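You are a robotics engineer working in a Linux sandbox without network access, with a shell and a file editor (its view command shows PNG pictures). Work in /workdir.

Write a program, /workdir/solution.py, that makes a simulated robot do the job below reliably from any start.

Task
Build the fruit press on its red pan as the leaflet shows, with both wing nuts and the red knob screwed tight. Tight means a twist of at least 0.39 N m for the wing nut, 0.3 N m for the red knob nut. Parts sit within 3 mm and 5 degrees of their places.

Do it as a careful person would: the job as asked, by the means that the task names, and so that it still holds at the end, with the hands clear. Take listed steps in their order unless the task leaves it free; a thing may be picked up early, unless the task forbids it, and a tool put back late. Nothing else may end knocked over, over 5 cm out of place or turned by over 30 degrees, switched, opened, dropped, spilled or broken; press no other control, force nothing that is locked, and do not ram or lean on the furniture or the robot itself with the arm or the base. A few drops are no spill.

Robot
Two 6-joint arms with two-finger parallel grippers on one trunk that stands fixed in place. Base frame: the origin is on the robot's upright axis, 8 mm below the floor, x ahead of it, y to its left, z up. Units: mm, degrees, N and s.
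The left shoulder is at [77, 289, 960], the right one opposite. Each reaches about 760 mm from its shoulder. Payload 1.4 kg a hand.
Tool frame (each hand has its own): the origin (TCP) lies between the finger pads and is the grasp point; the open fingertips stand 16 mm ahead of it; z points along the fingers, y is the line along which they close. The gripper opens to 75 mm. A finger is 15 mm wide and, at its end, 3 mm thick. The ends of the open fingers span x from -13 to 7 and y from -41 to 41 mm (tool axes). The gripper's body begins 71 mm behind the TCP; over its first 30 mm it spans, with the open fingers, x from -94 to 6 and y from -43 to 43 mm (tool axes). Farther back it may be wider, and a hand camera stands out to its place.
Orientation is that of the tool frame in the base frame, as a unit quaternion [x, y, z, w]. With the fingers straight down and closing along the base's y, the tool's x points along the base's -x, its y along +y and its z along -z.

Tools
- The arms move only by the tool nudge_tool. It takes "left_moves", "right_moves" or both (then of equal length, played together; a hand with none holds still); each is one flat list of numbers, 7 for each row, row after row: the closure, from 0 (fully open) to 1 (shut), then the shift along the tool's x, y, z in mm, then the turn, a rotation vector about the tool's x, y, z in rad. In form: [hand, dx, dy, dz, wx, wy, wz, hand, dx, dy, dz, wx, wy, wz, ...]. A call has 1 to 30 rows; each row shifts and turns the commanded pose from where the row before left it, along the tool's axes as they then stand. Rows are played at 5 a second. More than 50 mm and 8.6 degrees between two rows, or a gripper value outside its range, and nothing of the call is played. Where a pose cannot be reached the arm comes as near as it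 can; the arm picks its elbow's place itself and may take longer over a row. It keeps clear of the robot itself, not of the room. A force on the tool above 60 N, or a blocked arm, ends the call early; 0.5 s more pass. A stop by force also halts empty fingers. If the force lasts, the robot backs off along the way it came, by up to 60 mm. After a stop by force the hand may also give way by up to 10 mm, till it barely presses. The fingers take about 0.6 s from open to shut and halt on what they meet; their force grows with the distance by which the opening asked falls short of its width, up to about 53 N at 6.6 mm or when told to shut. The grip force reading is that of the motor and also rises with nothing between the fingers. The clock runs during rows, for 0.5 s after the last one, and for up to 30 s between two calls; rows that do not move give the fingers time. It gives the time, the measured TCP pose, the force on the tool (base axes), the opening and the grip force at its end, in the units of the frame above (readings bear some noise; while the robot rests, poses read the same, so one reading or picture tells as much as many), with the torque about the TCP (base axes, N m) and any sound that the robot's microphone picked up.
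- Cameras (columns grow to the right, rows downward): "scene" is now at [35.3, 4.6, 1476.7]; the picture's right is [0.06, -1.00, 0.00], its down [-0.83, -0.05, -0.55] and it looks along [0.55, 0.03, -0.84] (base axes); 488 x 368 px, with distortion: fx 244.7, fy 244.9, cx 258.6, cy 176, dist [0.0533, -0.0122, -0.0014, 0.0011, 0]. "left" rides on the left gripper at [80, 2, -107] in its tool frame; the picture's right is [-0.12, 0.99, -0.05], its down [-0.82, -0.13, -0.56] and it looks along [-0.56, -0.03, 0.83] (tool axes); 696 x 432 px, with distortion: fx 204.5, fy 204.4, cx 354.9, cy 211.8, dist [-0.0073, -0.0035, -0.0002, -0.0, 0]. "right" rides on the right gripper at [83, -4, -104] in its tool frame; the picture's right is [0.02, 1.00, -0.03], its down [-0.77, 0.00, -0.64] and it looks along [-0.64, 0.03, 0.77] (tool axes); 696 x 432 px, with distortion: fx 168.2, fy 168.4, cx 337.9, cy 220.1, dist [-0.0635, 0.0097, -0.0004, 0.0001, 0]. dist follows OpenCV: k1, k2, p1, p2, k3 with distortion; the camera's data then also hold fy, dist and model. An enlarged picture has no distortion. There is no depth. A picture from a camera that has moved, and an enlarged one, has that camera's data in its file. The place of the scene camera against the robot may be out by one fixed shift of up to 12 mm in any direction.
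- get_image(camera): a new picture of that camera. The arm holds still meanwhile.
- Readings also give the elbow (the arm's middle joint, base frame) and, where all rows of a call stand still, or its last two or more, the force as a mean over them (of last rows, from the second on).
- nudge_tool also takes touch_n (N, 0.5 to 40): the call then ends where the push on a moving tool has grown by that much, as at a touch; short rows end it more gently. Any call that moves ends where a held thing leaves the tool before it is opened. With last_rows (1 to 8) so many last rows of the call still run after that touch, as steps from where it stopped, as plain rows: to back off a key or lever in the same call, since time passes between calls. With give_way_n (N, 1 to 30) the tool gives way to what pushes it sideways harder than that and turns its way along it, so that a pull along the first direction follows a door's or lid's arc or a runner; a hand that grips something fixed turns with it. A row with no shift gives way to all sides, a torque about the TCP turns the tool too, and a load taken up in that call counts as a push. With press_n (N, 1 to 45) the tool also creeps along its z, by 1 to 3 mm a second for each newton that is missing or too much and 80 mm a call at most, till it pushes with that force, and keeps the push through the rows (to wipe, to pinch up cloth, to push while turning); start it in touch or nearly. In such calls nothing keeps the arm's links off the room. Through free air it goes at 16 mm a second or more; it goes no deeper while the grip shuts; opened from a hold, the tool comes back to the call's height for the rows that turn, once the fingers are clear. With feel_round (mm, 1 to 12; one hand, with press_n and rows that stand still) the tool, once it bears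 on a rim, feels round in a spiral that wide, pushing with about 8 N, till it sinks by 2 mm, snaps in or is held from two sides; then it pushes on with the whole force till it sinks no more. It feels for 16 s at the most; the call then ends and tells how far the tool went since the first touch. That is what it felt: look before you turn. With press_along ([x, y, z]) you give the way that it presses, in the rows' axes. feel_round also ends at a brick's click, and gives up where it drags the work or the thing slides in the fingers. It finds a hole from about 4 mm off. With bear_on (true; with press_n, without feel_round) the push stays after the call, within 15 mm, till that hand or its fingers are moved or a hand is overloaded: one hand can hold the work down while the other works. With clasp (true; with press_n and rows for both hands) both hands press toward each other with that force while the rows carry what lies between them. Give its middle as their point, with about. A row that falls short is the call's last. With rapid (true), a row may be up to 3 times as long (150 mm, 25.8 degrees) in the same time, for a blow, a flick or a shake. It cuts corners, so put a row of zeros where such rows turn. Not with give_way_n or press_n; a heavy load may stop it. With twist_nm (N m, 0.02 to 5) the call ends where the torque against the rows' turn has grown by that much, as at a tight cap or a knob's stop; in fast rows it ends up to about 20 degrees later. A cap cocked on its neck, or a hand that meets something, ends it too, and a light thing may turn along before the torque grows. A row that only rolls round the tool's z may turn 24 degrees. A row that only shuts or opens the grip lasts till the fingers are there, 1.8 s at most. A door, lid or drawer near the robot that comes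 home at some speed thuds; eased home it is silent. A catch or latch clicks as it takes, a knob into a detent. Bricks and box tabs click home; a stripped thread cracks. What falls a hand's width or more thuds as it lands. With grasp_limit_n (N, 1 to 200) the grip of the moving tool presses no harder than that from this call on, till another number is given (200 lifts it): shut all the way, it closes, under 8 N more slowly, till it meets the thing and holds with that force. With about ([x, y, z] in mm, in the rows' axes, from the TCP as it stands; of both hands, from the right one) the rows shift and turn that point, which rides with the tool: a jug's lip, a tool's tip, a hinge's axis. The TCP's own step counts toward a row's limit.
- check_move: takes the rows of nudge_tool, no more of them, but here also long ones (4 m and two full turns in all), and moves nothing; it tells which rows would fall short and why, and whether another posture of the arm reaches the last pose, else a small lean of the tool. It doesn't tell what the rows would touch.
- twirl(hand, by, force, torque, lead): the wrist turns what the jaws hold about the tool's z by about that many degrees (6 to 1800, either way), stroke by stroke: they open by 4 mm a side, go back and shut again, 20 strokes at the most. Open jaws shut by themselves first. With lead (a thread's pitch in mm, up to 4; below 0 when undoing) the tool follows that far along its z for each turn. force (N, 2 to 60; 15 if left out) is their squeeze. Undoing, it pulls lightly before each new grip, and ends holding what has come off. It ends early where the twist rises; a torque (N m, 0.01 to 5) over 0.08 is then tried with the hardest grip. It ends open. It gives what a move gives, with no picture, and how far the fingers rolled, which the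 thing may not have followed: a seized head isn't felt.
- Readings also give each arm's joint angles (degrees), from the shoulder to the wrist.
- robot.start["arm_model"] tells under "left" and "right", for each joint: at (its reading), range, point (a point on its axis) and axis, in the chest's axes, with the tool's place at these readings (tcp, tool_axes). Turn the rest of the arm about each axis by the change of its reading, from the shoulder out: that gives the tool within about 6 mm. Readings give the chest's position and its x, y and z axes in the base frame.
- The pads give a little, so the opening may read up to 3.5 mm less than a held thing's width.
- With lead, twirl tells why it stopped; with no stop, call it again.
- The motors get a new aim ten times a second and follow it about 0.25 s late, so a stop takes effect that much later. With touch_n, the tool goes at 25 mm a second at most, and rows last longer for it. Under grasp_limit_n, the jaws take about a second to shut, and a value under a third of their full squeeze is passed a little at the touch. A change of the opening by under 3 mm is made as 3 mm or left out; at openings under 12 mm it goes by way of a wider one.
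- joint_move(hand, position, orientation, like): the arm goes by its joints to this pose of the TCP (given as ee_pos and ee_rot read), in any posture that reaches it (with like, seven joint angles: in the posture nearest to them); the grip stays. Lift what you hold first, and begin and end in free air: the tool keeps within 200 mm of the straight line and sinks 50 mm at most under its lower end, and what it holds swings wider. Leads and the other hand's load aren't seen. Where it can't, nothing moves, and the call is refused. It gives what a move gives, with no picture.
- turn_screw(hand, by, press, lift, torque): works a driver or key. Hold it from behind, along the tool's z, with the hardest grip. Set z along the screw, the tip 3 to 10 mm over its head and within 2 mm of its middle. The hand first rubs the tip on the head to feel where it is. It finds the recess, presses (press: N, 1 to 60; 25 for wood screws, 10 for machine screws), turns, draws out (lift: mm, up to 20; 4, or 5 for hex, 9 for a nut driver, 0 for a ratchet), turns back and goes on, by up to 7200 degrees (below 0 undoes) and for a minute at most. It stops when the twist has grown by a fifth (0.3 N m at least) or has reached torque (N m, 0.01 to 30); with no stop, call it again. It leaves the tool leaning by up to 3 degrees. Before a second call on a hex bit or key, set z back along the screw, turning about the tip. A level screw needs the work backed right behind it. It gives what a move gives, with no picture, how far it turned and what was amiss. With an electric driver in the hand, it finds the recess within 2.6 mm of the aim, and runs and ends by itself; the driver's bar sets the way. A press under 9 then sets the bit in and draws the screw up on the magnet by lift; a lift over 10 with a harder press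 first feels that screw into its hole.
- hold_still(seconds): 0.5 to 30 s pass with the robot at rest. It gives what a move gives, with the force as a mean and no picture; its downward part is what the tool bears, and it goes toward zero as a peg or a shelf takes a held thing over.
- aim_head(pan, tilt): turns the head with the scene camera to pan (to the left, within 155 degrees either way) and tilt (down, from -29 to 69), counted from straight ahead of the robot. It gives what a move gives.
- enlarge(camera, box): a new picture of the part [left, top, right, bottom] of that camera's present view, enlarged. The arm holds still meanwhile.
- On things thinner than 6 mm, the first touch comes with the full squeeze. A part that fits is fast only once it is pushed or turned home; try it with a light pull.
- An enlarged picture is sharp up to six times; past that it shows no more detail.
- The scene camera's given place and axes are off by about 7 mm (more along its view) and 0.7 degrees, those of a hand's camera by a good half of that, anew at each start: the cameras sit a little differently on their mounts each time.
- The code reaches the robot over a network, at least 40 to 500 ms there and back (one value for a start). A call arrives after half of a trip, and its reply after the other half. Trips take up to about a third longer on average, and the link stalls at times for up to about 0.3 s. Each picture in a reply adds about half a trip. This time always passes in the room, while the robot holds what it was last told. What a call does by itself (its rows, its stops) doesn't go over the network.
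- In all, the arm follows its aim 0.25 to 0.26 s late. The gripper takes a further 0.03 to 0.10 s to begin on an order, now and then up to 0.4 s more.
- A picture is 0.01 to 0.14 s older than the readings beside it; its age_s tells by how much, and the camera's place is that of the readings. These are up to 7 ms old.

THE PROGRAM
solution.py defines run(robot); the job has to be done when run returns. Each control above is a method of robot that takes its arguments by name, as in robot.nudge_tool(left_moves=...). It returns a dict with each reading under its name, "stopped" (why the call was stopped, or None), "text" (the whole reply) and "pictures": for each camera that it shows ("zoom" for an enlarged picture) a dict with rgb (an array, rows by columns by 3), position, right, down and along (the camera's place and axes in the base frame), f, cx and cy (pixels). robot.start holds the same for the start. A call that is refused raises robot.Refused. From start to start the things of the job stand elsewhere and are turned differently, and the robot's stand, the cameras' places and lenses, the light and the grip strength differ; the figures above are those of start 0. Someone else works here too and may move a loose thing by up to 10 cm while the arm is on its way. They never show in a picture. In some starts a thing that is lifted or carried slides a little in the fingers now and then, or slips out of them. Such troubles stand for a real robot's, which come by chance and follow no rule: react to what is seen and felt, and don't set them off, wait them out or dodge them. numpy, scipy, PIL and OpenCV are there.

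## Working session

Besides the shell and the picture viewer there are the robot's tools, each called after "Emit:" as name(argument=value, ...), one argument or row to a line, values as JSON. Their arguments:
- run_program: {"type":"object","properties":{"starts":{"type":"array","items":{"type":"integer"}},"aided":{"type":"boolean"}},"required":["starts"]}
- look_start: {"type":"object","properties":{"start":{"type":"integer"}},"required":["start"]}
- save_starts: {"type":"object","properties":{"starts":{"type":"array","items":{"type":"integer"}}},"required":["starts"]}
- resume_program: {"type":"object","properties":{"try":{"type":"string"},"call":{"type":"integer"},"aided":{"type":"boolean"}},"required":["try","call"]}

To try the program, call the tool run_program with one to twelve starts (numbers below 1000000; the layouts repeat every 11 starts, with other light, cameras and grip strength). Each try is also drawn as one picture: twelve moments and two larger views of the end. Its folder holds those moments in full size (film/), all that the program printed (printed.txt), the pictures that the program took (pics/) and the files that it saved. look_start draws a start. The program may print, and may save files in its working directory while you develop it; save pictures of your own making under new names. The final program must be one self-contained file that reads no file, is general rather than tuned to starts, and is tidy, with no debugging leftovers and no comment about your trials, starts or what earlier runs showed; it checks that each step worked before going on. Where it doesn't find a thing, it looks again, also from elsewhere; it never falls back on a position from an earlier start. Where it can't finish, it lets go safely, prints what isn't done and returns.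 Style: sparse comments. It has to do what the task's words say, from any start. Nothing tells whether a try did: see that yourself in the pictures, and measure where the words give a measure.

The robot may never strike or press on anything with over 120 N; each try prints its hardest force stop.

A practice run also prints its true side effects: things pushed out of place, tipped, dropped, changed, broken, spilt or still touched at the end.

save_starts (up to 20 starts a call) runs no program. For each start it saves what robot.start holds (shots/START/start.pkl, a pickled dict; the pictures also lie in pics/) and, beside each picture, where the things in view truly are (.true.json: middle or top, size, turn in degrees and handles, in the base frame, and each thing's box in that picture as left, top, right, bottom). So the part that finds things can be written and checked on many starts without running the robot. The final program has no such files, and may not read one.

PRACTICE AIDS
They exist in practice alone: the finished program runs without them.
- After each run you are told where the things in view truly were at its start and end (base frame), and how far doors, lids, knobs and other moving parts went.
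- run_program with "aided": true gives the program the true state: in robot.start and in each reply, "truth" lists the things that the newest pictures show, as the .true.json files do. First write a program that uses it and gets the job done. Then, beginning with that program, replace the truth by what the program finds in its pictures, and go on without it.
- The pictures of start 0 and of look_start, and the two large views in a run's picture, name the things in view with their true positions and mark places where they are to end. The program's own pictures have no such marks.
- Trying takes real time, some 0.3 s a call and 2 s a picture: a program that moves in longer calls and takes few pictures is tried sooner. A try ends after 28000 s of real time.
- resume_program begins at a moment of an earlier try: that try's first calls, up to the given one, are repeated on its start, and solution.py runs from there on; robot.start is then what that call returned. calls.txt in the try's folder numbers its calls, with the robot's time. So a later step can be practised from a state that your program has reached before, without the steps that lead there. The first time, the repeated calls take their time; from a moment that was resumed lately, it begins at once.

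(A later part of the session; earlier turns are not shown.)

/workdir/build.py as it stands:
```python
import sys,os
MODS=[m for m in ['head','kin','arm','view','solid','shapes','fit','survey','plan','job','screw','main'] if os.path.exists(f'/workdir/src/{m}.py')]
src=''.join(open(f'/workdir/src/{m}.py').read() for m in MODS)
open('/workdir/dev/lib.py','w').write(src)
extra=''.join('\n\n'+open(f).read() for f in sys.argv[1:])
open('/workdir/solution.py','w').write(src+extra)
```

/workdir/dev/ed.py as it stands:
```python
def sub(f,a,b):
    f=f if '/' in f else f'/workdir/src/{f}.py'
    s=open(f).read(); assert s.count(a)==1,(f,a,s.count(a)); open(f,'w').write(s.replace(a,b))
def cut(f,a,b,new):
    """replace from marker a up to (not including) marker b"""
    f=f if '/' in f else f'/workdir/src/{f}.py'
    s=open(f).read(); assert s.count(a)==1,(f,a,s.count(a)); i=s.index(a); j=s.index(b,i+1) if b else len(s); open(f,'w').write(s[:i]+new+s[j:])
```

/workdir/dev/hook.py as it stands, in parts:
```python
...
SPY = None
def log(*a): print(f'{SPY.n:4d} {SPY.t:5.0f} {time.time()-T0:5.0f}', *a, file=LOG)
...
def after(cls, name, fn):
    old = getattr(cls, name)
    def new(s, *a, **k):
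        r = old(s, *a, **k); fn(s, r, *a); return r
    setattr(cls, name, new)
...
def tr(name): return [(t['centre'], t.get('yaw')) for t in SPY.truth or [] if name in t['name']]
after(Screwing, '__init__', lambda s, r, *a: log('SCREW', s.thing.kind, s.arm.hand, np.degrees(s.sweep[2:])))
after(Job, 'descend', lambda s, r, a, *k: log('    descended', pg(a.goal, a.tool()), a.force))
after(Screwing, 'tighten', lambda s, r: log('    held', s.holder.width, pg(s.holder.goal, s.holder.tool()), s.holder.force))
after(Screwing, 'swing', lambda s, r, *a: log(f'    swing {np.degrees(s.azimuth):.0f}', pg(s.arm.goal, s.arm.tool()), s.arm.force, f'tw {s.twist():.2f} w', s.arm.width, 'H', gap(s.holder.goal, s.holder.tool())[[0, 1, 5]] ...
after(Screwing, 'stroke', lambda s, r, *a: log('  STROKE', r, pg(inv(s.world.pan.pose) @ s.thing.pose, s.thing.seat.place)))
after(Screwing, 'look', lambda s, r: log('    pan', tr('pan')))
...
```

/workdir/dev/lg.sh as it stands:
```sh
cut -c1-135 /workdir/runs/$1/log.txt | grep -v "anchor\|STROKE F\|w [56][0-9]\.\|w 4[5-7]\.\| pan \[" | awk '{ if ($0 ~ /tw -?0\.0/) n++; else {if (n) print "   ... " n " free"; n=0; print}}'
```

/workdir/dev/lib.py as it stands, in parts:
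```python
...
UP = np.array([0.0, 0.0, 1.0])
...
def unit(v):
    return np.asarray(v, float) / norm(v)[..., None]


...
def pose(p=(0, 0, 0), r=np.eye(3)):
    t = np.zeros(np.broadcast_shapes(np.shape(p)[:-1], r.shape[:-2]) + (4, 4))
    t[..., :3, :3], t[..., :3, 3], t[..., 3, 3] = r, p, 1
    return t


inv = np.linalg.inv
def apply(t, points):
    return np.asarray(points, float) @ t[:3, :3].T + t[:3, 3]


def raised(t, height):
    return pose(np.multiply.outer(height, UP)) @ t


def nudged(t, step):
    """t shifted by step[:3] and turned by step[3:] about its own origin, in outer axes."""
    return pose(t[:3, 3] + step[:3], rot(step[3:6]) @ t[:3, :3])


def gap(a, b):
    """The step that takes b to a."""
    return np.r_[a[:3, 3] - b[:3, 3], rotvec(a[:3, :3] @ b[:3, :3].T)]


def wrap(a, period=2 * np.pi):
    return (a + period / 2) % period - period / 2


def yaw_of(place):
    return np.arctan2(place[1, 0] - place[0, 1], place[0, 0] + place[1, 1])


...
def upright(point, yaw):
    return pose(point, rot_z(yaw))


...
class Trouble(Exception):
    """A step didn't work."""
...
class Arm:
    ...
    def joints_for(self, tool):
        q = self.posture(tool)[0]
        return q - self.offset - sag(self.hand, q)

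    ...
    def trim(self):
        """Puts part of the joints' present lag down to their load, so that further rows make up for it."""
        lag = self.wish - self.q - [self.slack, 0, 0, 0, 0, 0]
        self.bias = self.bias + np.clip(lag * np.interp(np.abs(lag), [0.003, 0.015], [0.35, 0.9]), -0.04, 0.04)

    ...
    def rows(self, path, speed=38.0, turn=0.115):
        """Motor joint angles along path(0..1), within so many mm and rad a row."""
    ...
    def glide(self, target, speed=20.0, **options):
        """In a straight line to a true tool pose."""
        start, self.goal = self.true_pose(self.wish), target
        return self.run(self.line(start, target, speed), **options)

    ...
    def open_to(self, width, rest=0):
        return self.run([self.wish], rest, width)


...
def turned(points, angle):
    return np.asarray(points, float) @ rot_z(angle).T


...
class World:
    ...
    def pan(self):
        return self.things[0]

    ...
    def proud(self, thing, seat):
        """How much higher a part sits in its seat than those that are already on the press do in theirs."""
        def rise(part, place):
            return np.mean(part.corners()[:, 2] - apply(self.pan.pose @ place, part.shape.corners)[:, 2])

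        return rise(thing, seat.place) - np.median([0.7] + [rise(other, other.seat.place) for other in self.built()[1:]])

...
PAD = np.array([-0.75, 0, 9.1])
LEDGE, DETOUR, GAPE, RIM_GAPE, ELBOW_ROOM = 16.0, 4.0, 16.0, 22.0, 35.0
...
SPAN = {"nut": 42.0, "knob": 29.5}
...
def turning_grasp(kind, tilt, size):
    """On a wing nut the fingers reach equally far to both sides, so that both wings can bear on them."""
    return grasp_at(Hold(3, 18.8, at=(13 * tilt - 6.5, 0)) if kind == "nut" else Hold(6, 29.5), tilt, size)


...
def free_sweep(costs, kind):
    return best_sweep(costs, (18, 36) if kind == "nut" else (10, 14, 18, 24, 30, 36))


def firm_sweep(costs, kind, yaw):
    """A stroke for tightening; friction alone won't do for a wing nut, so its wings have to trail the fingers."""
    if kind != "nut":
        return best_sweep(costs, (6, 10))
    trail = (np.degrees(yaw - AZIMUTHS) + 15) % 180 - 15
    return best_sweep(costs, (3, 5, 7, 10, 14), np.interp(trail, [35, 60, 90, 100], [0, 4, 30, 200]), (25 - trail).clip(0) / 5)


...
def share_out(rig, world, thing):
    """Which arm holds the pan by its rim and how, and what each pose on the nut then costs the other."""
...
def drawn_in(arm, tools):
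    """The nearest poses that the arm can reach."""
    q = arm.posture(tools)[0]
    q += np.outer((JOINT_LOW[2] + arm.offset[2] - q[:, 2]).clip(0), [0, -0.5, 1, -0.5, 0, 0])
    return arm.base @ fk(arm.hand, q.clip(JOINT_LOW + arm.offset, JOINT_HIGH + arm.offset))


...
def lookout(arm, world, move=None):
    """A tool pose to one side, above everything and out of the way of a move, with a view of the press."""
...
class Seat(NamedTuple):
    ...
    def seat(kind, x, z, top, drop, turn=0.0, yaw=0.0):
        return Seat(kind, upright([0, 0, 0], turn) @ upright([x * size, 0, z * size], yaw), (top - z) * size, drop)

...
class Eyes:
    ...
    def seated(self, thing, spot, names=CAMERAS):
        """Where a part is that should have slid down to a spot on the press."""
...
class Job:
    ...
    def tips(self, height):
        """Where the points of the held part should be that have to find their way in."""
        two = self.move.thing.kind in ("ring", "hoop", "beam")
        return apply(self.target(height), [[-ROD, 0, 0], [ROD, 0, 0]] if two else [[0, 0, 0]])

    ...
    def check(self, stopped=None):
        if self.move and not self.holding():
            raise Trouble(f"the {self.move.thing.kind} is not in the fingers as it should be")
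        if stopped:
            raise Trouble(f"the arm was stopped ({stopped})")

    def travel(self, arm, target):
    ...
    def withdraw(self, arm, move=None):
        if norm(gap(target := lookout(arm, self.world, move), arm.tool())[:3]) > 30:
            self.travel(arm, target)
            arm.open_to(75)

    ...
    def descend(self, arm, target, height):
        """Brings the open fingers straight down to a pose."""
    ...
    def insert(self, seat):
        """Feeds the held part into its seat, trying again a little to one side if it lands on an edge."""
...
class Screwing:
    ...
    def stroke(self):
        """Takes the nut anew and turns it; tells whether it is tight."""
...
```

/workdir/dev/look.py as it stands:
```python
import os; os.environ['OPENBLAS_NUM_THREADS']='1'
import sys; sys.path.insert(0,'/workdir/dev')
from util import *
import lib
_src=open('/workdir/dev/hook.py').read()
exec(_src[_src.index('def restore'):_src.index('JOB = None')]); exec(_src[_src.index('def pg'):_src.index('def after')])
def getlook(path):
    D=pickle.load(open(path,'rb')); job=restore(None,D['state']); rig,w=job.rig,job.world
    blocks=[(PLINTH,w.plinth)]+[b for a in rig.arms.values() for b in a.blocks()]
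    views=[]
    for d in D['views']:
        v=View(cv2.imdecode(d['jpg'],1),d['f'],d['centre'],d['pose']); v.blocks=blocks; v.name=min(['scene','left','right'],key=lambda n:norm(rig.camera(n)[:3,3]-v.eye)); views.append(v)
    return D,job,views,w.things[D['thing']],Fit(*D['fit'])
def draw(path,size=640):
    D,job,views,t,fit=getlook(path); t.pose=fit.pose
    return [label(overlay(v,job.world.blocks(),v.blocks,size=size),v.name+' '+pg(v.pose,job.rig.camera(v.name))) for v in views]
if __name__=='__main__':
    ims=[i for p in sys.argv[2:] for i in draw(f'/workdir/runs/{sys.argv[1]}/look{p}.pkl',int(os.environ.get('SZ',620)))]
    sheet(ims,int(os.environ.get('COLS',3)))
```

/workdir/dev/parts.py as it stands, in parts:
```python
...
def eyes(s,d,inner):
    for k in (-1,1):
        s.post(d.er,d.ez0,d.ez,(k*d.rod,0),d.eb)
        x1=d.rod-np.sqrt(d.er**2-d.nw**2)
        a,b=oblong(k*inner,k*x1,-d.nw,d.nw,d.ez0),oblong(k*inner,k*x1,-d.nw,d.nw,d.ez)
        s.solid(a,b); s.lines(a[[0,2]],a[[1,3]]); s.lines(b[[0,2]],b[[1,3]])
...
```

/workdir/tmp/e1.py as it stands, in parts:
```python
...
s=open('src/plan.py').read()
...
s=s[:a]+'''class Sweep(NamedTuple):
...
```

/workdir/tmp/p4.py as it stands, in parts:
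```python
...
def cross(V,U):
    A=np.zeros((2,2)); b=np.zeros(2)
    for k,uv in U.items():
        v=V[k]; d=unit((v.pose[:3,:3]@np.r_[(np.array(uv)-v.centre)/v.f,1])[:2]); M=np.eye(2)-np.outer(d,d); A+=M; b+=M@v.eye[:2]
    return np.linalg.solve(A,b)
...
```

```bash
cd /workdir && sh dev/lg.sh 031_start11 | sed -n '/SCREW/,$p' | head -90
```

```text
 627  1085  1294 SCREW nut right [ 52.5 -20.   70. ]
 635  1106  1305     descended [ 1.5  0.5 -0.2][ 0.1 -0.3  0. ] [ 0.1  0.  -0.9]
 639  1112  1311   SEATED nut q0.68 s0.9 [-0.4 -0.5  3.2][0.5 0.3 3.1]
 642  1119  1314     descended [-0.3  0.5  0.3][ 0.1 -0.2 -0. ] [-0.4 -0.7 -0.2]
   ... 6 free
 657  1169  1410   SEATED nut q0.60 s0.9 [ 0.4 -0.3  1.5][  -0.6    0.4 -101.2]
   ... 6 free
 672  1226  1523   SEATED nut q0.56 s0.9 [0.3 0.6 0.1][-1.1  2.  79. ]
   ... 2 free
 678  1253  1587   !! nudge_tool stopped in row 8 (right hand): the torque grew by the amount asked; the commanded pose is now the meas
   ... 1 free
 681  1258  1604     swing 21 [0.5 0.2 0.4][ 0.  -0.  -1.4] [ 0.6 -0.3 -2.3] tw 0.24 w 41.2 H [0.1 0.4 0.1]
 682  1260  1611     swing 10 [0.3 0.2 0.8][ 0.6 -0.3 -1.8] [-0.7 -1.2 -0.8] tw 0.26 w 41.2 H [0.1 0.4 0.1]
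 683  1262  1617     swing -1 [1.3 0.1 0.5][ 1.4 -0.4 -2.2] [-0.3 -1.3 -0.1] tw 0.24 w 41.2 H [0.1 0.5 0.1]
 684  1264  1625   !! nudge_tool stopped in row 6 (right hand): the held thing left the tool; the commanded pose is now the measured on
 684  1264  1625     swing -13 [0. 0. 0.][0. 0. 0.] [2.4 2.6 0.9] tw -0.26 w 24.8 H [-0.1  0.6  0.1]
 684  1264  1625 TROUBLE the arm was stopped (stopped in row 6 (right hand): the held thing left the tool; the commanded pose is now th
 684  1264  1625 STATE 684 to recover
 686  1265  1632   !! nudge_tool stopped in row 1 (right hand): the held thing left the tool; the commanded pose is now the measured on
 704  1278  1657     standing q0.70 s1.3 [-0.8  0.6  1.7][-0.3 -0.1 -0. ]
 704  1278  1658     standing q0.74 s2.0 [-0.  -0.2 -0.3][ 0.2  0.1 -0. ]
 704  1278  1658     standing q0.74 s1.4 [ 0.2 -0.  -0.6][ 0.1 -0.   0.3]
 704  1278  1658 STATE 704 recovered
 704  1278  1658 SCREW nut right [ 52.5 -20.   70. ]
 709  1296  1668     descended [0.8 0.3 0. ][-0.1 -0.3  0.1] [-1.1  0.4  0.3]
 713  1301  1675   SEATED nut q0.60 s1.4 [-0.7  0.  -1.1][ 0.6  0.5 20.8]
 717  1311  1680     descended [-0.2 -1.1  1.6][-0.2 -0.1 -0.3] [0.4 0.6 0.6]
 719  1315  1685   !! nudge_tool stopped in row 3 (right hand): the torque grew by the amount asked; the commanded pose is now the meas
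   ... 1 free
 722  1320  1699     swing 2 [1.3 0.  0.3][ 1.4 -0.5 -3.2] [ 1.2 -0.9  0. ] tw 0.36 w 41.2 H [0.  0.5 0.1]
 723  1321  1705     swing -6 [ 3.1 -0.1 -0.1][ 1.3 -0.7 -2.2] [ 0.6 -0.1  0.4] tw 0.20 w 40.8 H [0.  0.4 0.1]
 724  1323  1711   !! nudge_tool stopped in row 4 (right hand): the held thing left the tool; the commanded pose is now the measured on
 724  1323  1711     swing -17 [0. 0. 0.][0. 0. 0.] [-0.6  1.6  2. ] tw -0.14 w 8.4 H [-0.1  0.6  0. ]
 724  1323  1711 TROUBLE the arm was stopped (stopped in row 4 (right hand): the held thing left the tool; the commanded pose is now th
 724  1323  1711 STATE 724 to recover
 746  1340  1746     PRESS MOVED [565.5  78.5 766.1] 83.2
 746  1340  1747     standing q0.69 s1.3 [-0.2 -0.1  0.2][-0.4 -0.  -0. ]
 746  1340  1747     standing q0.69 s2.0 [-0.4 -0.2  0. ][0.3 0.1 0. ]
 746  1340  1747     standing q0.73 s1.3 [-0.  -0.  -0.5][ 0.1 -0.   0.4]
 746  1340  1747 STATE 746 recovered
 746  1340  1747 SCREW nut right [ 52.5 -15.   75. ]
 751  1359  1757     descended [ 0.6 -0.   1.3][-0.  -0.1  0. ] [-1.   0.1  0.1]
 755  1364  1764   SEATED nut q0.64 s1.3 [-0.5  0.  -1.1][ 0.4  0.2 31.6]
 758  1372  1768     descended [-1.5  1.2 -1.5][ 0.   0.2 -0.2] [0.  0.4 0.4]
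 760  1375  1773   !! nudge_tool stopped in row 4 (right hand): the torque grew by the amount asked; the commanded pose is now the meas
   ... 1 free
 763  1380  1789     swing 12 [ 0.6 -0.1  2.1][ 0.3 -0.3 -2.3] [ 0.9 -0.9 -0.4] tw 0.27 w 41.6 H [-0.1  0.   0. ]
 764  1382  1796     swing 2 [ 0.5 -0.4  2.3][ 1.  -0.5 -2.7] [ 0.6 -0.2 -0.2] tw 0.34 w 41.6 H [0.  0.1 0. ]
 765  1384  1803     swing -6 [ 2.7 -0.7  2.3][ 1.1 -0.8 -1.8] [-0.4 -0.5 -0.2] tw 0.25 w 41.2 H [0.  0.1 0. ]
 766  1385  1808   !! nudge_tool stopped in row 4 (right hand): the held thing left the tool; the commanded pose is now the measured on
   ... 1 free
 766  1385  1808 TROUBLE the arm was stopped (stopped in row 4 (right hand): the held thing left the tool; the commanded pose is now th
 766  1385  1808 STATE 766 to recover
 786  1399  1837     standing q0.70 s1.3 [-0.1  0.   0.4][-0.2 -0.2 -0. ]
 786  1399  1837     standing q0.73 s2.0 [-0.3 -0.2  0.3][ 0.2  0.1 -0. ]
 786  1399  1837     standing q0.75 s1.4 [ 0.1 -0.  -0.2][ 0.1 -0.   0.3]
 786  1399  1837 STATE 786 recovered
 786  1399  1837 SCREW nut right [ 52.5 -15.   75. ]
 794  1423  1851     descended [1.6 0.  1.6][ 0.1 -0.5 -0.1] [-0.2  0.6  0.6]
 798  1428  1858   SEATED nut q0.60 s1.1 [-0.8  0.1 -1. ][ 1.   0.2 18.3]
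 804  1440  1865     descended [0.3 0.8 0.1][-0.1  0.  -0.3] [ 0.2  0.3 -0.2]
 806  1444  1869   !! nudge_tool stopped in row 3 (right hand): the torque grew by the amount asked; the commanded pose is now the meas
   ... 1 free
 809  1448  1883     swing -0 [ 0.8 -0.6  0.7][ 1.3 -0.3 -2.5] [ 1.3 -0.7 -0.2] tw 0.21 w 41.2 H [ 0.3  0.1 -0.1]
 810  1450  1890   !! nudge_tool stopped in row 5 (right hand): the held thing left the tool; the commanded pose is now the measured on
   ... 1 free
 810  1450  1890 TROUBLE the arm was stopped (stopped in row 5 (right hand): the held thing left the tool; the commanded pose is now th
 810  1450  1890 STATE 810 to recover
 830  1465  1919     standing q0.71 s1.3 [-0.7  0.5  1.5][-0.2 -0.1 -0.1]
 830  1465  1919     standing q0.71 s2.0 [-0.1 -0.2 -0.5][ 0.3  0.1 -0. ]
 830  1465  1919     standing q0.77 s1.4 [ 0.2 -0.  -0.9][ 0.1 -0.   0.5]
 830  1465  1919 STATE 830 recovered
 830  1465  1920 SCREW nut right [ 52.5 -15.   75. ]
 835  1484  1929     descended [ 0.8 -0.4 -0.4][ 0.1 -0.1 -0.2] [0.  0.6 0.6]
 839  1489  1936   SEATED nut q0.61 s1.2 [-0.6 -0.2 -1. ][ 0.5 -0.4 18.9]
 844  1500  1942     descended [0.7 0.7 2.8][ 0.1 -0.2 -0.3] [-0.5  0.8  0. ]
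 846  1502  1946   !! nudge_tool stopped in row 3 (right hand): the torque grew by the amount asked; the commanded pose is now the meas
   ... 1 free
 849  1507  1960     swing -0 [0.8 0.3 2.4][ 0.8 -0.8 -2.4] [ 0.8 -0.7  0.5] tw 0.28 w 41.6 H [-0.  -0.3 -0.2]
 850  1509  1966     swing -10 [ 3.2 -0.1  2.2][ 1.4 -1.3 -2.3] [-1.1 -0.3  1.3] tw 0.34 w 41.2 H [-0.  -0.3 -0.2]
 851  1510  1971   !! nudge_tool stopped in row 3 (right hand): the held thing left the tool; the commanded pose is now the measured on
   ... 1 free
 851  1510  1971 TROUBLE the arm was stopped (stopped in row 3 (right hand): the held thing left the tool; the commanded pose is now th
 851  1510  1971 Traceback (most recent call last):
  File "solution.py", line 2505, in run
    for seat in P.order(todo): job.persist(lambda: finish(job,P,seat))
                               ~~~~~~~~~~~^^^^^^^^^^^^^^^^^^^^^^^^^^^^
  File "solution.py", line 2202, in persist
    return step()
  File "solution.py", line 2505, in <lambda>
```

```bash
cd /workdir && sed -n '678,684p' runs/031_start11/calls.txt | cut -c1-300; ls runs/031_start11 | grep -v "look\|state"; ls runs/031_start11/pics | tail -3; cat runs/031_start11/pics/$(ls runs/031_start11/pics | grep json | tail -1) | head -c 600; echo; sh dev/lg.sh 029_start14 | sed -n '/SCREW/,$p' | head -60
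```

```text
678 1252.8 s nudge_tool
679 1254.4 s nudge_tool
680 1255.6 s nudge_tool
681 1257.6 s nudge_tool
682 1259.6 s nudge_tool
683 1261.6 s nudge_tool
684 1263.6 s nudge_tool
calls.txt
film
film.png
log.txt
pics
printed.txt
solution.py
912_zoom.png
913_zoom.json
913_zoom.png
{"position": [415.6, 34.5, 941.0], "right": [0.1616, 0.9866, 0.0259], "down": [-0.0657, -0.0154, 0.9977], "along": [0.9847, -0.1629, 0.0623], "f": 238.4, "cx": 131.8, "cy": 348.5, "age_s": 0.038}
 583   998  1218 SCREW nut right [75. -5. 85.]
 591  1017  1229     descended [0.7 0.3 0.4][-0.  -0.2 -0.1] [0.8 0.4 0. ]
 595  1022  1235   SEATED nut q0.58 s1.0 [-0.5 -0.9  5.5][ 0.1  0.3 -1.3]
 598  1029  1239     descended [ 0.   0.5 -0.3][0.  0.2 0.1] [ 0.2  0.  -0.1]
   ... 6 free
 613  1079  1347   SEATED nut q0.62 s0.9 [-0.5  1.   3.1][ 0.5 -1.1 66.3]
   ... 5 free
 628  1130  1456   SEATED nut q0.56 s0.9 [-0.9  1.9  1.4][  0.1  -0.8 -26.9]
   ... 5 free
 643  1182  1570   SEATED nut q0.63 s0.8 [-2.5  3.4 -0.3][   0.6    0.6 -114.7]
   ... 1 free
 647  1200  1606   !! nudge_tool stopped in row 9 (right hand): the torque grew by the amount asked; the commanded pose is now the meas
   ... 1 free
 650  1205  1622     swing 32 [ 0.1 -0.4  0.9][-0.2  0.4 -1.4] [-3.  -3.4  0.9] tw 0.16 w 19.3 H [-2.6 -0.6  0.6]
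 651  1207  1629     swing 21 [ 0.5 -0.4  1.3][ 0.   0.1 -1.9] [ 1.5 -1.3 -0.2] tw 0.30 w 19.3 H [-2.6 -0.5  0.6]
 652  1209  1636     swing 11 [ 0.6 -0.4  1.2][ 0.2 -0.7 -2.4] [ 2.2 -1.4 -1.4] tw 0.35 w 19.3 H [-2.6 -0.5  0.6]
 653  1211  1642     swing 2 [ 1.4 -2.   1.3][ 0.6 -1.1 -2.9] [ 1.9 -1.4 -1.4] tw 0.36 w 19.6 H [-2.6 -0.5  0.6]
 654  1212  1649     swing -5 [ 0.2 -1.6  1.4][ 0.7 -1.3 -3.1] [ 0.8 -1.9 -0.2] tw 0.39 w 19.9 H [-2.6 -0.5  0.6]
 654  1212  1649     held 4.8 [-2.6 -0.5 -1. ][-0.5  1.   0.6] [-0.2  0.3  1.5]
   ... 1 free
 658  1218  1668     swing -5 [1.1 1.3 1.3][ 0.6 -1.3 -2. ] [ 0.3 -2.1  0.2] tw 0.33 w 19.9 H [-2.3 -0.6  0.6]
 658  1218  1668     held 4.8 [-2.3 -0.6 -1. ][-0.5  1.   0.6] [0.8 0.4 2.1]
 659  1219  1672     swing -3 [0.4 0.7 1.1][ 0.6 -0.5 -0.4] [-2.5 -0.3  0.7] tw 0.14 w 19.9 H [-2.5 -0.5  0.6]
 662  1227  1697     swing 74 [ 2.8  0.4 -2.5][-1.   0.3 -2.5] [ 1.9 -0.8 -0.6] tw 0.60 w 44.5 H [-3.4 -0.   1.1]
 663  1229  1702     swing 70 [ 5.1 -0.3 -2.4][-1.   0.4 -3.6] [-1.  -3.3  1.6] tw 0.39 w 44.2 H [-4.   0.4  1.2]
 664  1230  1708     swing 63 [ 4.5 -1.3 -2.3][-0.8  0.9 -3.9] [-1.5 -3.6  0.9] tw 0.30 w 43.7 H [-4.   0.4  1.2]
   ... 1 free
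 665  1232  1714     held 5.0 [-4.   0.4 -0.8][-0.5  1.8  1.2] [ 2.6  1.2 -0.5]
 668  1234  1721     PRESS MOVED [546.  139.7 757.3] 108.0
 668  1234  1722   SEATED nut q0.61 s0.8 [ 0.5 -0.   0.1][ 1.9 -0.1 66.9]
 670  1239  1739   !! nudge_tool stopped in row 3 (right hand): the torque grew by the amount asked; the commanded pose is now the meas
 673  1244  1756     held 5.3 [-5.2  6.  -0.9][-0.6  3.2  3. ] [ 2.7  0.2 -4.9]
 674  1245  1760   STROKE True [3.4 4.5 0. ][ 0.   0.  57.2]
 677  1246  1766     PRESS MOVED [542.5 136.2 757.3] 105.5
 677  1246  1767   SEATED nut q0.62 s0.9 [ 0.3  0.8 -1. ][-0.   0.2 60.7]
 680  1256  1790 STATE 680 
 680  1256  1790 MOVE nut [318.2 167.1 743.9] left direct cost 1.8 tilt 38 w 20.1 short 0.0
 684  1262  1795     standing q0.61 s1.6 [-0.   0.1 -0.3][ 0.1 -0.1  0.3]
 689  1271  1800     descended [-0.4 -0.1  2.2][-0.  -0.1 -0.2] [-0.8  0.1  0.3]
 690  1273  1801     gripped 19.0 [-0.4 -0.1  2.2] [-0.6  1.   1.4]
 694  1276  1809     in_hand q0.49 s2.0 [-0.7 -1.7  0.9][ 0.5 -1.1 -0.6]
 698  1285  1816     aimed [ 0.8  1.  -1. ] [-2.6 -0.2 -1.2]
 699  1288  1821     sink 8.8 [-0.4  1.3 -4.1] [ 0.4 -0.9  0.5] 19.0
 700  1288  1824     sink 5.0 [-0.4  1.4 -3.7] [ 0.  -0.2  0. ] 19.0
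 705  1292  1833   SEATED nut q0.57 s3.0 [-0.5  0.4  6.2][ 0.9 -0.1 -0. ]
 705  1292  1833 STATE 705 
 705  1292  1833 SCREW nut left [ 22.5 -45.   45. ]
 712  1311  1845     descended [ 0.2 -0.5  1.1][-0.1 -0.1 -0.3] [-0.8 -0.6 -0.4]
 716  1316  1852   SEATED nut q0.69 s1.7 [-0.4  0.5  6.1][   0.6    2.7 -179.7]
 721  1327  1859     descended [-0.2  0.9  3.4][-0.1 -0.2 -0.3] [1.2 0.5 1. ]
   ... 6 free
 736  1380  1975   SEATED nut q0.60 s1.3 [ 0.1 -0.6  4. ][-0.3  0.3 29.1]
   ... 6 free
 751  1440  2097   SEATED nut q0.58 s1.2 [-0.  -0.6  1.8][ 0.1  0.5 28.5]
   ... 4 free
 761  1489  2209   !! nudge_tool stopped in row 14 (left hand): the torque grew by the amount asked; the commanded pose is now the meas
   ... 1 free
 764  1494  2224     swing -43 [-0.2  0.5  2.4][-0.1 -0.4 -1.3] [-2.  -0.3  0.9] tw 0.19 w 44.8 H [-0.5 -0.8  0.1]
 765  1495  2229     swing -45 [-0.2  0.5  2.3][-0.2 -0.5 -1.6] [-0.8  0.2  0.6] tw 0.22 w 44.8 H [-0.5 -0.8  0.2]
 765  1495  2229     held 6.2 [-0.5 -0.8  0.2][-0.  -0.4  0.2] [1.4 1.2 0.4]
```

```bash
cd /workdir && cat > src/screw.py <<'EOF'


PITCH, MOST_TURNS = 1.25, 10
TIGHT = {"nut": 0.39, "knob": 0.3}
SNUG, SPARE = 0.15, 0.18


class Screwing:
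    """One hand holds the pan while the other turns a nut down, stroke by stroke."""

    def __init__(self, job, thing):
        self.job, self.world, self.thing = job, job.world, thing
        self.holder, self.rim, self.costs = share_out(job.rig, job.world, thing)
        self.arm, self.tilt, self.azimuth = self.holder.other, 0.0, 0.0
        self.span, self.idle = SPAN[thing.kind] * job.world.size, [0.0]

    def grasp(self):
        return turning_grasp(self.thing.kind, self.tilt, self.world.size)

    def tool(self):
        return upright(self.thing.at, self.azimuth) @ self.grasp().tool

    def next_grip(self, sweep):
        """Where a stroke begins, and the width there; a wing nut is taken by its hub or, a quarter turn on, by its wing tips."""
        if self.thing.kind != "nut":
            return sweep.high, self.span
        quarters, rest = divmod(sweep.high + 0.08 - yaw_of(self.thing.pose), np.pi / 2)
        return sweep.high - max(rest - 0.08, 0), self.span if quarters % 2 else self.grasp().width

    def look(self):
        fit = self.job.eyes.seated(self.thing, self.thing.seat.place, ("scene", self.arm.hand))
        if fit.quality > 0.3:
            self.thing.pose = upright(fit.pose[:3, 3], yaw_of(fit.pose))
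        return fit.quality > 0.3

    def go_to(self, tilt, azimuth):
        """Brings the open fingers down around the nut."""
        self.tilt, self.azimuth = tilt, azimuth
        self.job.travel(self.arm, raised(self.tool(), 28))
        self.look()
        self.job.descend(self.arm, self.tool(), 22)

    def swing(self, azimuth, rest=1, **options):
        """Swings the hand round the nut."""
        arm, angle, axis = self.arm, azimuth - self.azimuth, pose(self.thing.at)
        self.azimuth = azimuth
        back = lambda s: axis @ upright([0, 0, 0], (s - 1) * angle) @ inv(axis) @ self.tool()
        stray = gap(arm.goal, back(0))
        arm.goal = self.tool()
        return arm.run(arm.rows(lambda s: arm.joints_for(nudged(back(s), (1 - s) * stray)), turn=0.128), rest, **options)

    def follow(self, start):
        """The shut jaws tell where the nut is and how far it has turned."""
        thing, tool = self.thing, self.arm.tool()
        across = unit(tool[:3, 1] * [1, 1, 0])
        self.azimuth += wrap(np.arctan2(-across[0], across[1]) - self.azimuth)
        self.arm.goal, angle = tool, self.azimuth - start
        shift = 0.7 * (apply(tool, PAD) - thing.at) @ across * across + UP * PITCH * angle / (2 * np.pi)
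        thing.pose = nudged(thing.pose, self.gripped() * np.r_[shift, 0, 0, angle])

    def gripped(self):
        return self.arm.width > 2

    def twist(self):
        arm = self.arm
        return arm.torque[2] + np.cross(arm.tool()[:3, 3] - self.thing.at, arm.force)[2] / 1000

    def tightness(self):
        return self.twist() - np.clip(np.median(self.idle), 0, 0.2)

    def let_go(self):
        felt = self.gripped()
        self.arm.open_to(self.span + GAPE, 1)
        if not self.look() and not felt:
            self.world.things.remove(self.thing)
            raise Trouble(f"the {self.thing.kind} is gone from its thread")

    def run_down(self):
        """Turns the nut until it begins to bind."""
        sweep = free_sweep(self.costs, self.thing.kind)
        self.go_to(sweep.tilt, self.next_grip(sweep)[0])
        for count in range(1, int(MOST_TURNS * 2 * np.pi / (sweep.high - sweep.low))):
            start, width = self.next_grip(sweep)
            self.job.check(self.swing(start, opening=self.span + GAPE))
            self.arm.trim()
            stopped = self.swing(sweep.low, 2, opening=0, twist_nm=0.25)
            self.idle.append(self.twist())
            self.follow(start)
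            if stopped or self.tightness() > SNUG:
                return self.let_go()
            if abs(self.arm.width + 0.5 - width) > 3.5 or count % 6 == 0:
                self.let_go()
        raise Trouble(f"the {self.thing.kind} doesn't come to its seat")

    def bear_on(self):
        """Holds the pan and turns the nut on by small steps; tells the greatest twist that it took."""
        if self.holder.closure < 1:
            self.holder.open_to(0, 1)
        if not 1.5 < self.holder.width < 9:
            raise Trouble("the fingers have missed the pan's rim")
        sweep, wanted = firm_sweep(self.costs, self.thing.kind, yaw_of(self.thing.pose)), TIGHT[self.thing.kind] + SPARE
        self.go_to(sweep.tilt, sweep.high)
        slipped, twist, most = self.arm.open_to(0, 2), 0.0, 0.0
        while self.gripped() and not slipped and most - 0.12 < twist < wanted and self.azimuth > sweep.low:
            slipped = self.swing(max(sweep.low, self.azimuth - np.clip((wanted - twist) / 2, 0.06, 0.16)), 3)
            twist = self.tightness()
            most = max(most, twist)
        self.follow(sweep.high)
        self.swing(self.azimuth)
        self.let_go()
        return SNUG if slipped else most

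    def tighten(self):
        """Tells whether the nut got tight; where the grip yields first, less twist to spare has to do."""
        for spare in np.linspace(SPARE, 0, 6):
            twist = self.bear_on()
            if not SNUG <= twist < TIGHT[self.thing.kind] + spare:
                return twist > SNUG
        raise Trouble(f"the fingers slip on the {self.thing.kind}")

    def run(self):
        job, holder, arm, rim = self.job, self.holder, self.arm, self.world.pan.pose @ self.rim
        job.withdraw(arm)
        holder.open_to(RIM_GAPE)
        job.travel(holder, raised(rim, 25))
        job.descend(holder, rim, 25)
        arm.open_to(self.span + GAPE)
        for attempt in range(5):
            if attempt or self.world.proud(self.thing, self.thing.seat) > 1:
                self.run_down()
            if self.tighten() and self.world.proud(self.thing, self.thing.seat) < 3:
                break
        else:
            raise Trouble(f"the {self.thing.kind} doesn't get tight")
        job.check(arm.glide(drawn_in(arm, raised(arm.goal, [35]))[0], 10))
        job.travel(arm, lookout(arm, self.world))
        job.check(holder.glide(raised(holder.goal, 25), 10, opening=RIM_GAPE))
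EOF
grep -n "TROUBLE\|MOVE nut\|!!" runs/031_start12/log.txt | cut -c1-420; sed -n '/MOVE nut/,$p' runs/031_start12/log.txt | head -30 | cut -c1-150
```

```text
226: 460   842  1074 TROUBLE the fingers have met something ['finish', 'fill', 'pick', 'descend']
250: 509   904  1157 MOVE nut [183.6 -58.9 748.5] left direct cost 6.4 tilt 45 w 43.5 short 0.0
251: 513   920  1165   !! nudge_tool None ["left hand out of reach, approached as far as the arm can: row 19 (row 19: the arm would meet the robot's body; short by 4.0 mm and 0.0 degrees)"]
252: 514   921  1166 TROUBLE the arm fell short ['finish', 'fill', 'pick', 'travel', 'run']
260: 533   927  1186 MOVE nut [185.7 -55.5 748.6] left direct cost 9.4 tilt 45 w 43.5 short 0.0
333: 610  1169  1572   !! nudge_tool stopped in row 9 (left hand): the torque grew by the amount asked; the commanded pose is now the measured one ['stopped in row 9 (left hand): the torque grew by the amount asked; the commanded pose is now the measured one']
347: 624  1195  1660 TROUBLE no arm can bring a nut to its place ['persist', '<lambda>', 'finish', 'fill', 'next_move']
354: 644  1202  1684 TROUBLE no arm can bring a nut to its place ['persist', '<lambda>', 'finish', 'fill', 'next_move']
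361: 662  1202  1705 TROUBLE no arm can bring a nut to its place ['persist', '<lambda>', 'finish', 'fill', 'next_move']
368: 680  1202  1726 TROUBLE no arm can bring a nut to its place ['persist', '<lambda>', 'finish', 'fill', 'next_move']
375: 698  1202  1750 TROUBLE no arm can bring a nut to its place ['persist', '<lambda>', 'finish', 'fill', 'next_move']
 509   904  1157 MOVE nut [183.6 -58.9 748.5] left direct cost 6.4 tilt 45 w 43.5 short 0.0
 513   920  1165   !! nudge_tool None ["left hand out of reach, approached as far as the arm can: row 19 (row 19: the arm would meet the robot's body;
 514   921  1166 TROUBLE the arm fell short ['finish', 'fill', 'pick', 'travel', 'run']
 514   921  1166 STATE 514 to recover
 533   927  1183     anchor q0.67 s1.0 [ 0.3 -0.   0. ][ 0.  -0.  -0.3]
 533   927  1183     standing q0.67 s1.5 [ 2.1  3.2 -0.3][-0.1  0.1 -0. ]
 533   927  1183     standing q0.68 s1.1 [2.  3.3 0.1][-0.  -0.1  0.4]
 533   927  1184     standing q0.80 s0.1 [-0.1 -0.  -0. ][0.  0.  0.3]
 533   927  1184     standing q0.68 s1.4 [2.8 3.  0.6][0.  0.1 0.9]
 533   927  1184 STATE 533 recovered
 533   927  1186 MOVE nut [185.7 -55.5 748.6] left direct cost 9.4 tilt 45 w 43.5 short 0.0
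 537   945  1194     standing q0.45 s1.9 [-0.4  1.1 -0.6][ 0.1 -0.  -2. ]
 540   951  1197     descended [ 0.8 -1.1 -0.7][-0.3  0.   0.1] [0.7 0.4 0.6]
 541   952  1199     gripped 42.8 [ 0.6 -0.9 -0.9] [ 1.3 -0.7  1.6]
 546   961  1211     anchor q0.45 s0.7 [ 0.3 -0.2 -0.5][ 0.  -0.  -0.7]
 546   961  1212     in_hand q0.60 s1.6 [0.4 1.  0.5][-0.6  0.9 -1. ]
 549   969  1218     aimed [-0.3  0.   0.8] [0.4 0.1 0.5]
 550   971  1222     sink 8.2 [-0.5 -0.9  2.1] [ 0.3 -0.8  0.2] 42.8
 551   972  1226     sink 5.0 [-0.6 -0.8  0.5] [0.5 0.8 1.2] 42.8
 556   976  1233     anchor q0.46 s0.7 [ 0.4 -0.  -0.4][ 0.  -0.  -0.7]
 556   976  1234   SEATED nut q0.62 s1.9 [-0.1  0.2  4.8][0.2 0.5 0.5]
 556   976  1234 STATE 556 
 556   976  1235 SCREW nut left [ 30. 265. 355.]
 563   997  1246     descended [ 1.6 -0.   0.6][-0.3 -0.1 -0. ] [-0.6  0.1  0.6]
 567  1002  1251     anchor q0.64 s0.6 [0.6 0.1 0. ][-0.  -0.  -0.3]
 567  1002  1252   SEATED nut q0.67 s1.1 [-0.2  0.6  5.1][  -1.2    1.3 -179.5]
 567  1002  1252     pan [([388.0, -153.0, 843.0], -96.0)]
 570  1011  1256     descended [-0.3 -0.2 -5. ][-0.   0.3 -0.3] [ 1.3 -2.2  1.6]
 571  1012  1257     swing 355 [-0.1 -0.2 -4.5][-0.1  0.3 -0.4] [0.3 0.4 0.1] tw -0.00 w 59.9 H [ 1.5 -0.  -0. ]
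 572  1016  1268     swing 265 [ 0.2  0.1 -3.7][ 0.5  0.1 -0.3] [-1.7  1.7  1.7] tw 0.06 w 42.8 H [ 1.5 -0.  -0. ]
```

```bash
cd /workdir && python3 - <<'EOF'
import sys; sys.path.insert(0,'dev')
from ed import *
cut('dev/hook.py',"after(Screwing, '__init__'","after(Job, 'descend'","after(Screwing, '__init__', lambda s, r, *a: log('SCREW', s.thing.kind, s.arm.hand, np.degrees(free_sweep(s.costs, s.thing.kind)[1:])))\nbefore(Screwing, 'bear_on', lambda s: log('  BEAR yaw %.0f' % np.degrees(yaw_of(s.thing.pose)), np.array(firm_sweep(s.costs, s.thing.kind, yaw_of(s.thing.pose))) * [1, 57.3, 57.3, 57.3]))\n")
sub('dev/hook.py',"after(Screwing, 'tighten', lambda s, r: log('    held',","after(Screwing, 'bear_on', lambda s, r: log('  BORE %.2f held' % r,")
sub('dev/hook.py',"after(Screwing, 'stroke', lambda s, r, *a: log('  STROKE', r,","after(Screwing, 'follow', lambda s, r, *a: log('  STROKE F',")
sub('dev/hook.py',"s.arm.width, 'H',","s.arm.width, 'G', SPY.last[s.arm.hand + '_gripper_force'], 'H',")
EOF
python3 build.py && python3 dev/look.py 031_start12 537_stand && ls runs/031_start12/look45* runs/031_start11/look1[0-4]*; sed -n '/^ 453/,/^ 509/p' runs/031_start12/log.txt | cut -c1-140;  sed -n '/^ 110/,/^ 19[0-9]/p' runs/031_start11/log.txt | cut -c1-140 | awk '!/standing/ || n++<2'
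```

```text
runs/031_start11/look100_hand.pkl
runs/031_start11/look110_seat.pkl
runs/031_start11/look116_stand.pkl
runs/031_start11/look139_stand.pkl
runs/031_start11/look145_stand.pkl
runs/031_start12/look453_seat.pkl
runs/031_start12/look457_stand.pkl
 453   825  1060     anchor q0.68 s1.1 [ 0.4 -0.   0.2][ 0.   0.  -0.3]
 453   825  1061   SEATED short sleeve q0.69 s2.6 [-0.7  0.5 -0.8][-0.3  0.2 -0. ]
 453   825  1061 STATE 453 
 453   825  1061 MOVE beam [ 230.9 -129.5  757.7] right direct cost 1.1 tilt 15 w 32.5 short 0.0
 457   834  1068     standing q0.53 s1.7 [ 0.7  0.2 -1.6][0.2 0.2 0.1]
 460   842  1074 TROUBLE the fingers have met something ['finish', 'fill', 'pick', 'descend']
 460   842  1074 STATE 460 to recover
 480   849  1094     anchor q0.60 s1.6 [ 0.3 -0.3 -0.4][ 0.  -0.  -0.4]
 480   849  1095     standing q0.57 s2.2 [ 2.5  2.7 -0.1][-0.2 -0.5 -0.1]
 480   849  1095     standing q0.71 s1.5 [ 2.1  3.2 -0.5][-0.2  0.1  0. ]
 480   849  1095     standing q0.70 s1.1 [ 2.1  3.3 -0.1][-0.1 -0.   0.3]
 480   849  1096     standing q0.61 s1.1 [-0.1 -0.4 -1. ][ 0. -0.  0.]
 480   849  1096     standing q0.72 s1.4 [2.8 2.9 0.3][-0.   0.1  1. ]
 480   849  1096 STATE 480 recovered
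 480   849  1096 MOVE beam [ 234.1 -126.5  756. ] right direct cost 2.6 tilt 23 w 11.4 short 0.0
 484   866  1105     standing q0.57 s1.6 [-0.3  1.   0.1][0.  0.5 0.1]
 488   874  1110     descended [0.5 0.5 0. ][-0.1 -0.2 -0.2] [-0.3  0.5  0.2]
 489   876  1112     gripped 10.6 [-0.6 -0.5 -0.9] [0.1 0.2 2.9]
 493   879  1119     anchor q0.44 s1.1 [0.3 0.3 0.4][-0.   0.  -0.1]
 493   879  1120     in_hand q0.57 s2.6 [-4.3 -1.5  2.7][0.5 1.2 0.6]
 495   886  1126     aimed [1.1 0.2 0.5] [ 0.7  0.4 -2.6]
 498   886  1131     anchor q0.51 s1.0 [ 0.9 -0.5  0.1][ 0.  -0.  -0.4]
 498   886  1131     in_hand q0.57 s2.6 [ 0.4  2.3 -1. ][-0.2  0.1 -0.5]
 502   896  1141     aimed [-0.4  0.5  0.6] [ 1.8  1.3 -2.2]
 503   899  1144     sink 22.7 [-0.2 -0.2  0.8] [ 0.3 -0.7 -3.2] 10.6
 504   901  1147     sink -1.5 [0.3 0.3 0.2] [-0.1 -0.1 -3.6] 10.6
 509   904  1155     anchor q0.58 s1.1 [0.3 0.1 0.2][-0.   0.  -0.2]
 110   209   373     anchor q0.59 s2.1 [0.1 0.1 0. ][-0.  -0.   0.2]
 110   209   374   SEATED stave q0.71 s2.0 [-0.8 -0.8  1. ][-0.1 -0.2 -0.2]
 110   209   374 STATE 110 
 110   209   380 MOVE stave [ 458.9 -122.9  753.5] left direct cost 11.2 tilt 38 w 31.5 short 5.4
 116   225   389     standing q0.83 s1.0 [0.  0.3 0.8][-0.2 -0.1 -0.7]
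 121   234   393 TROUBLE the fingers have met something ['finish', 'fill', 'pick', 'descend']
 121   234   393 STATE 121 to recover
 139   244   407     anchor q0.64 s2.0 [ 0.2  0.1 -0.2][ 0.  -0.  -0.5]
 139   244   408     standing q0.69 s1.4 [-0.5 -0.6  1.1][ 0.2 -0.4 -0.1]
 139   244   411 STATE 139 recovered
 139   244   417 MOVE stave [ 458.4 -122.6  754. ] left direct cost 12.9 tilt 38 w 31.5 short 5.4
 148   274   430 TROUBLE the fingers have met something ['finish', 'fill', 'pick', 'descend']
 148   274   430 STATE 148 to recover
 166   283   445     anchor q0.67 s2.0 [ 0.5  0.1 -0.4][ 0.  -0.  -0.4]
 166   283   447 STATE 166 recovered
 166   283   454 MOVE stave [ 458.7 -122.8  753.7] left direct cost 16.1 tilt 38 w 31.5 short 5.4
 176   313   468     descended [ 0.3 -0.6  1.3][-0.2 -0.  -0. ] [ 0.2  0.6 -0.6]
 177   315   470     gripped 30.4 [-0.1 -0.4  1.4] [ 0.4 -0.9  1.1]
 181   320   477     anchor q0.56 s2.0 [ 0.2  0.1 -0.2][-0.  -0.  -0.1]
 181   320   478     in_hand q0.64 s2.1 [ 1.8 -1.7 -1. ][ 1.   1.6 -0.9]
 185   328   485     aimed [ 1.  -0.3  0.5] [ 0.1  0.1 -0.4]
 186   330   487     sink 5.4 [-0.2  0.8 -1.5] [ 1.9 -2.  -0.3] 30.4
 187   331   488     sink 5.4 [-0.1  0.7 -1.3] [-0.4  0.9 -0.5] 30.4
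 192   334   494     anchor q0.57 s2.0 [ 0.1  0.  -0.2][-0.  -0.  -0.3]
```

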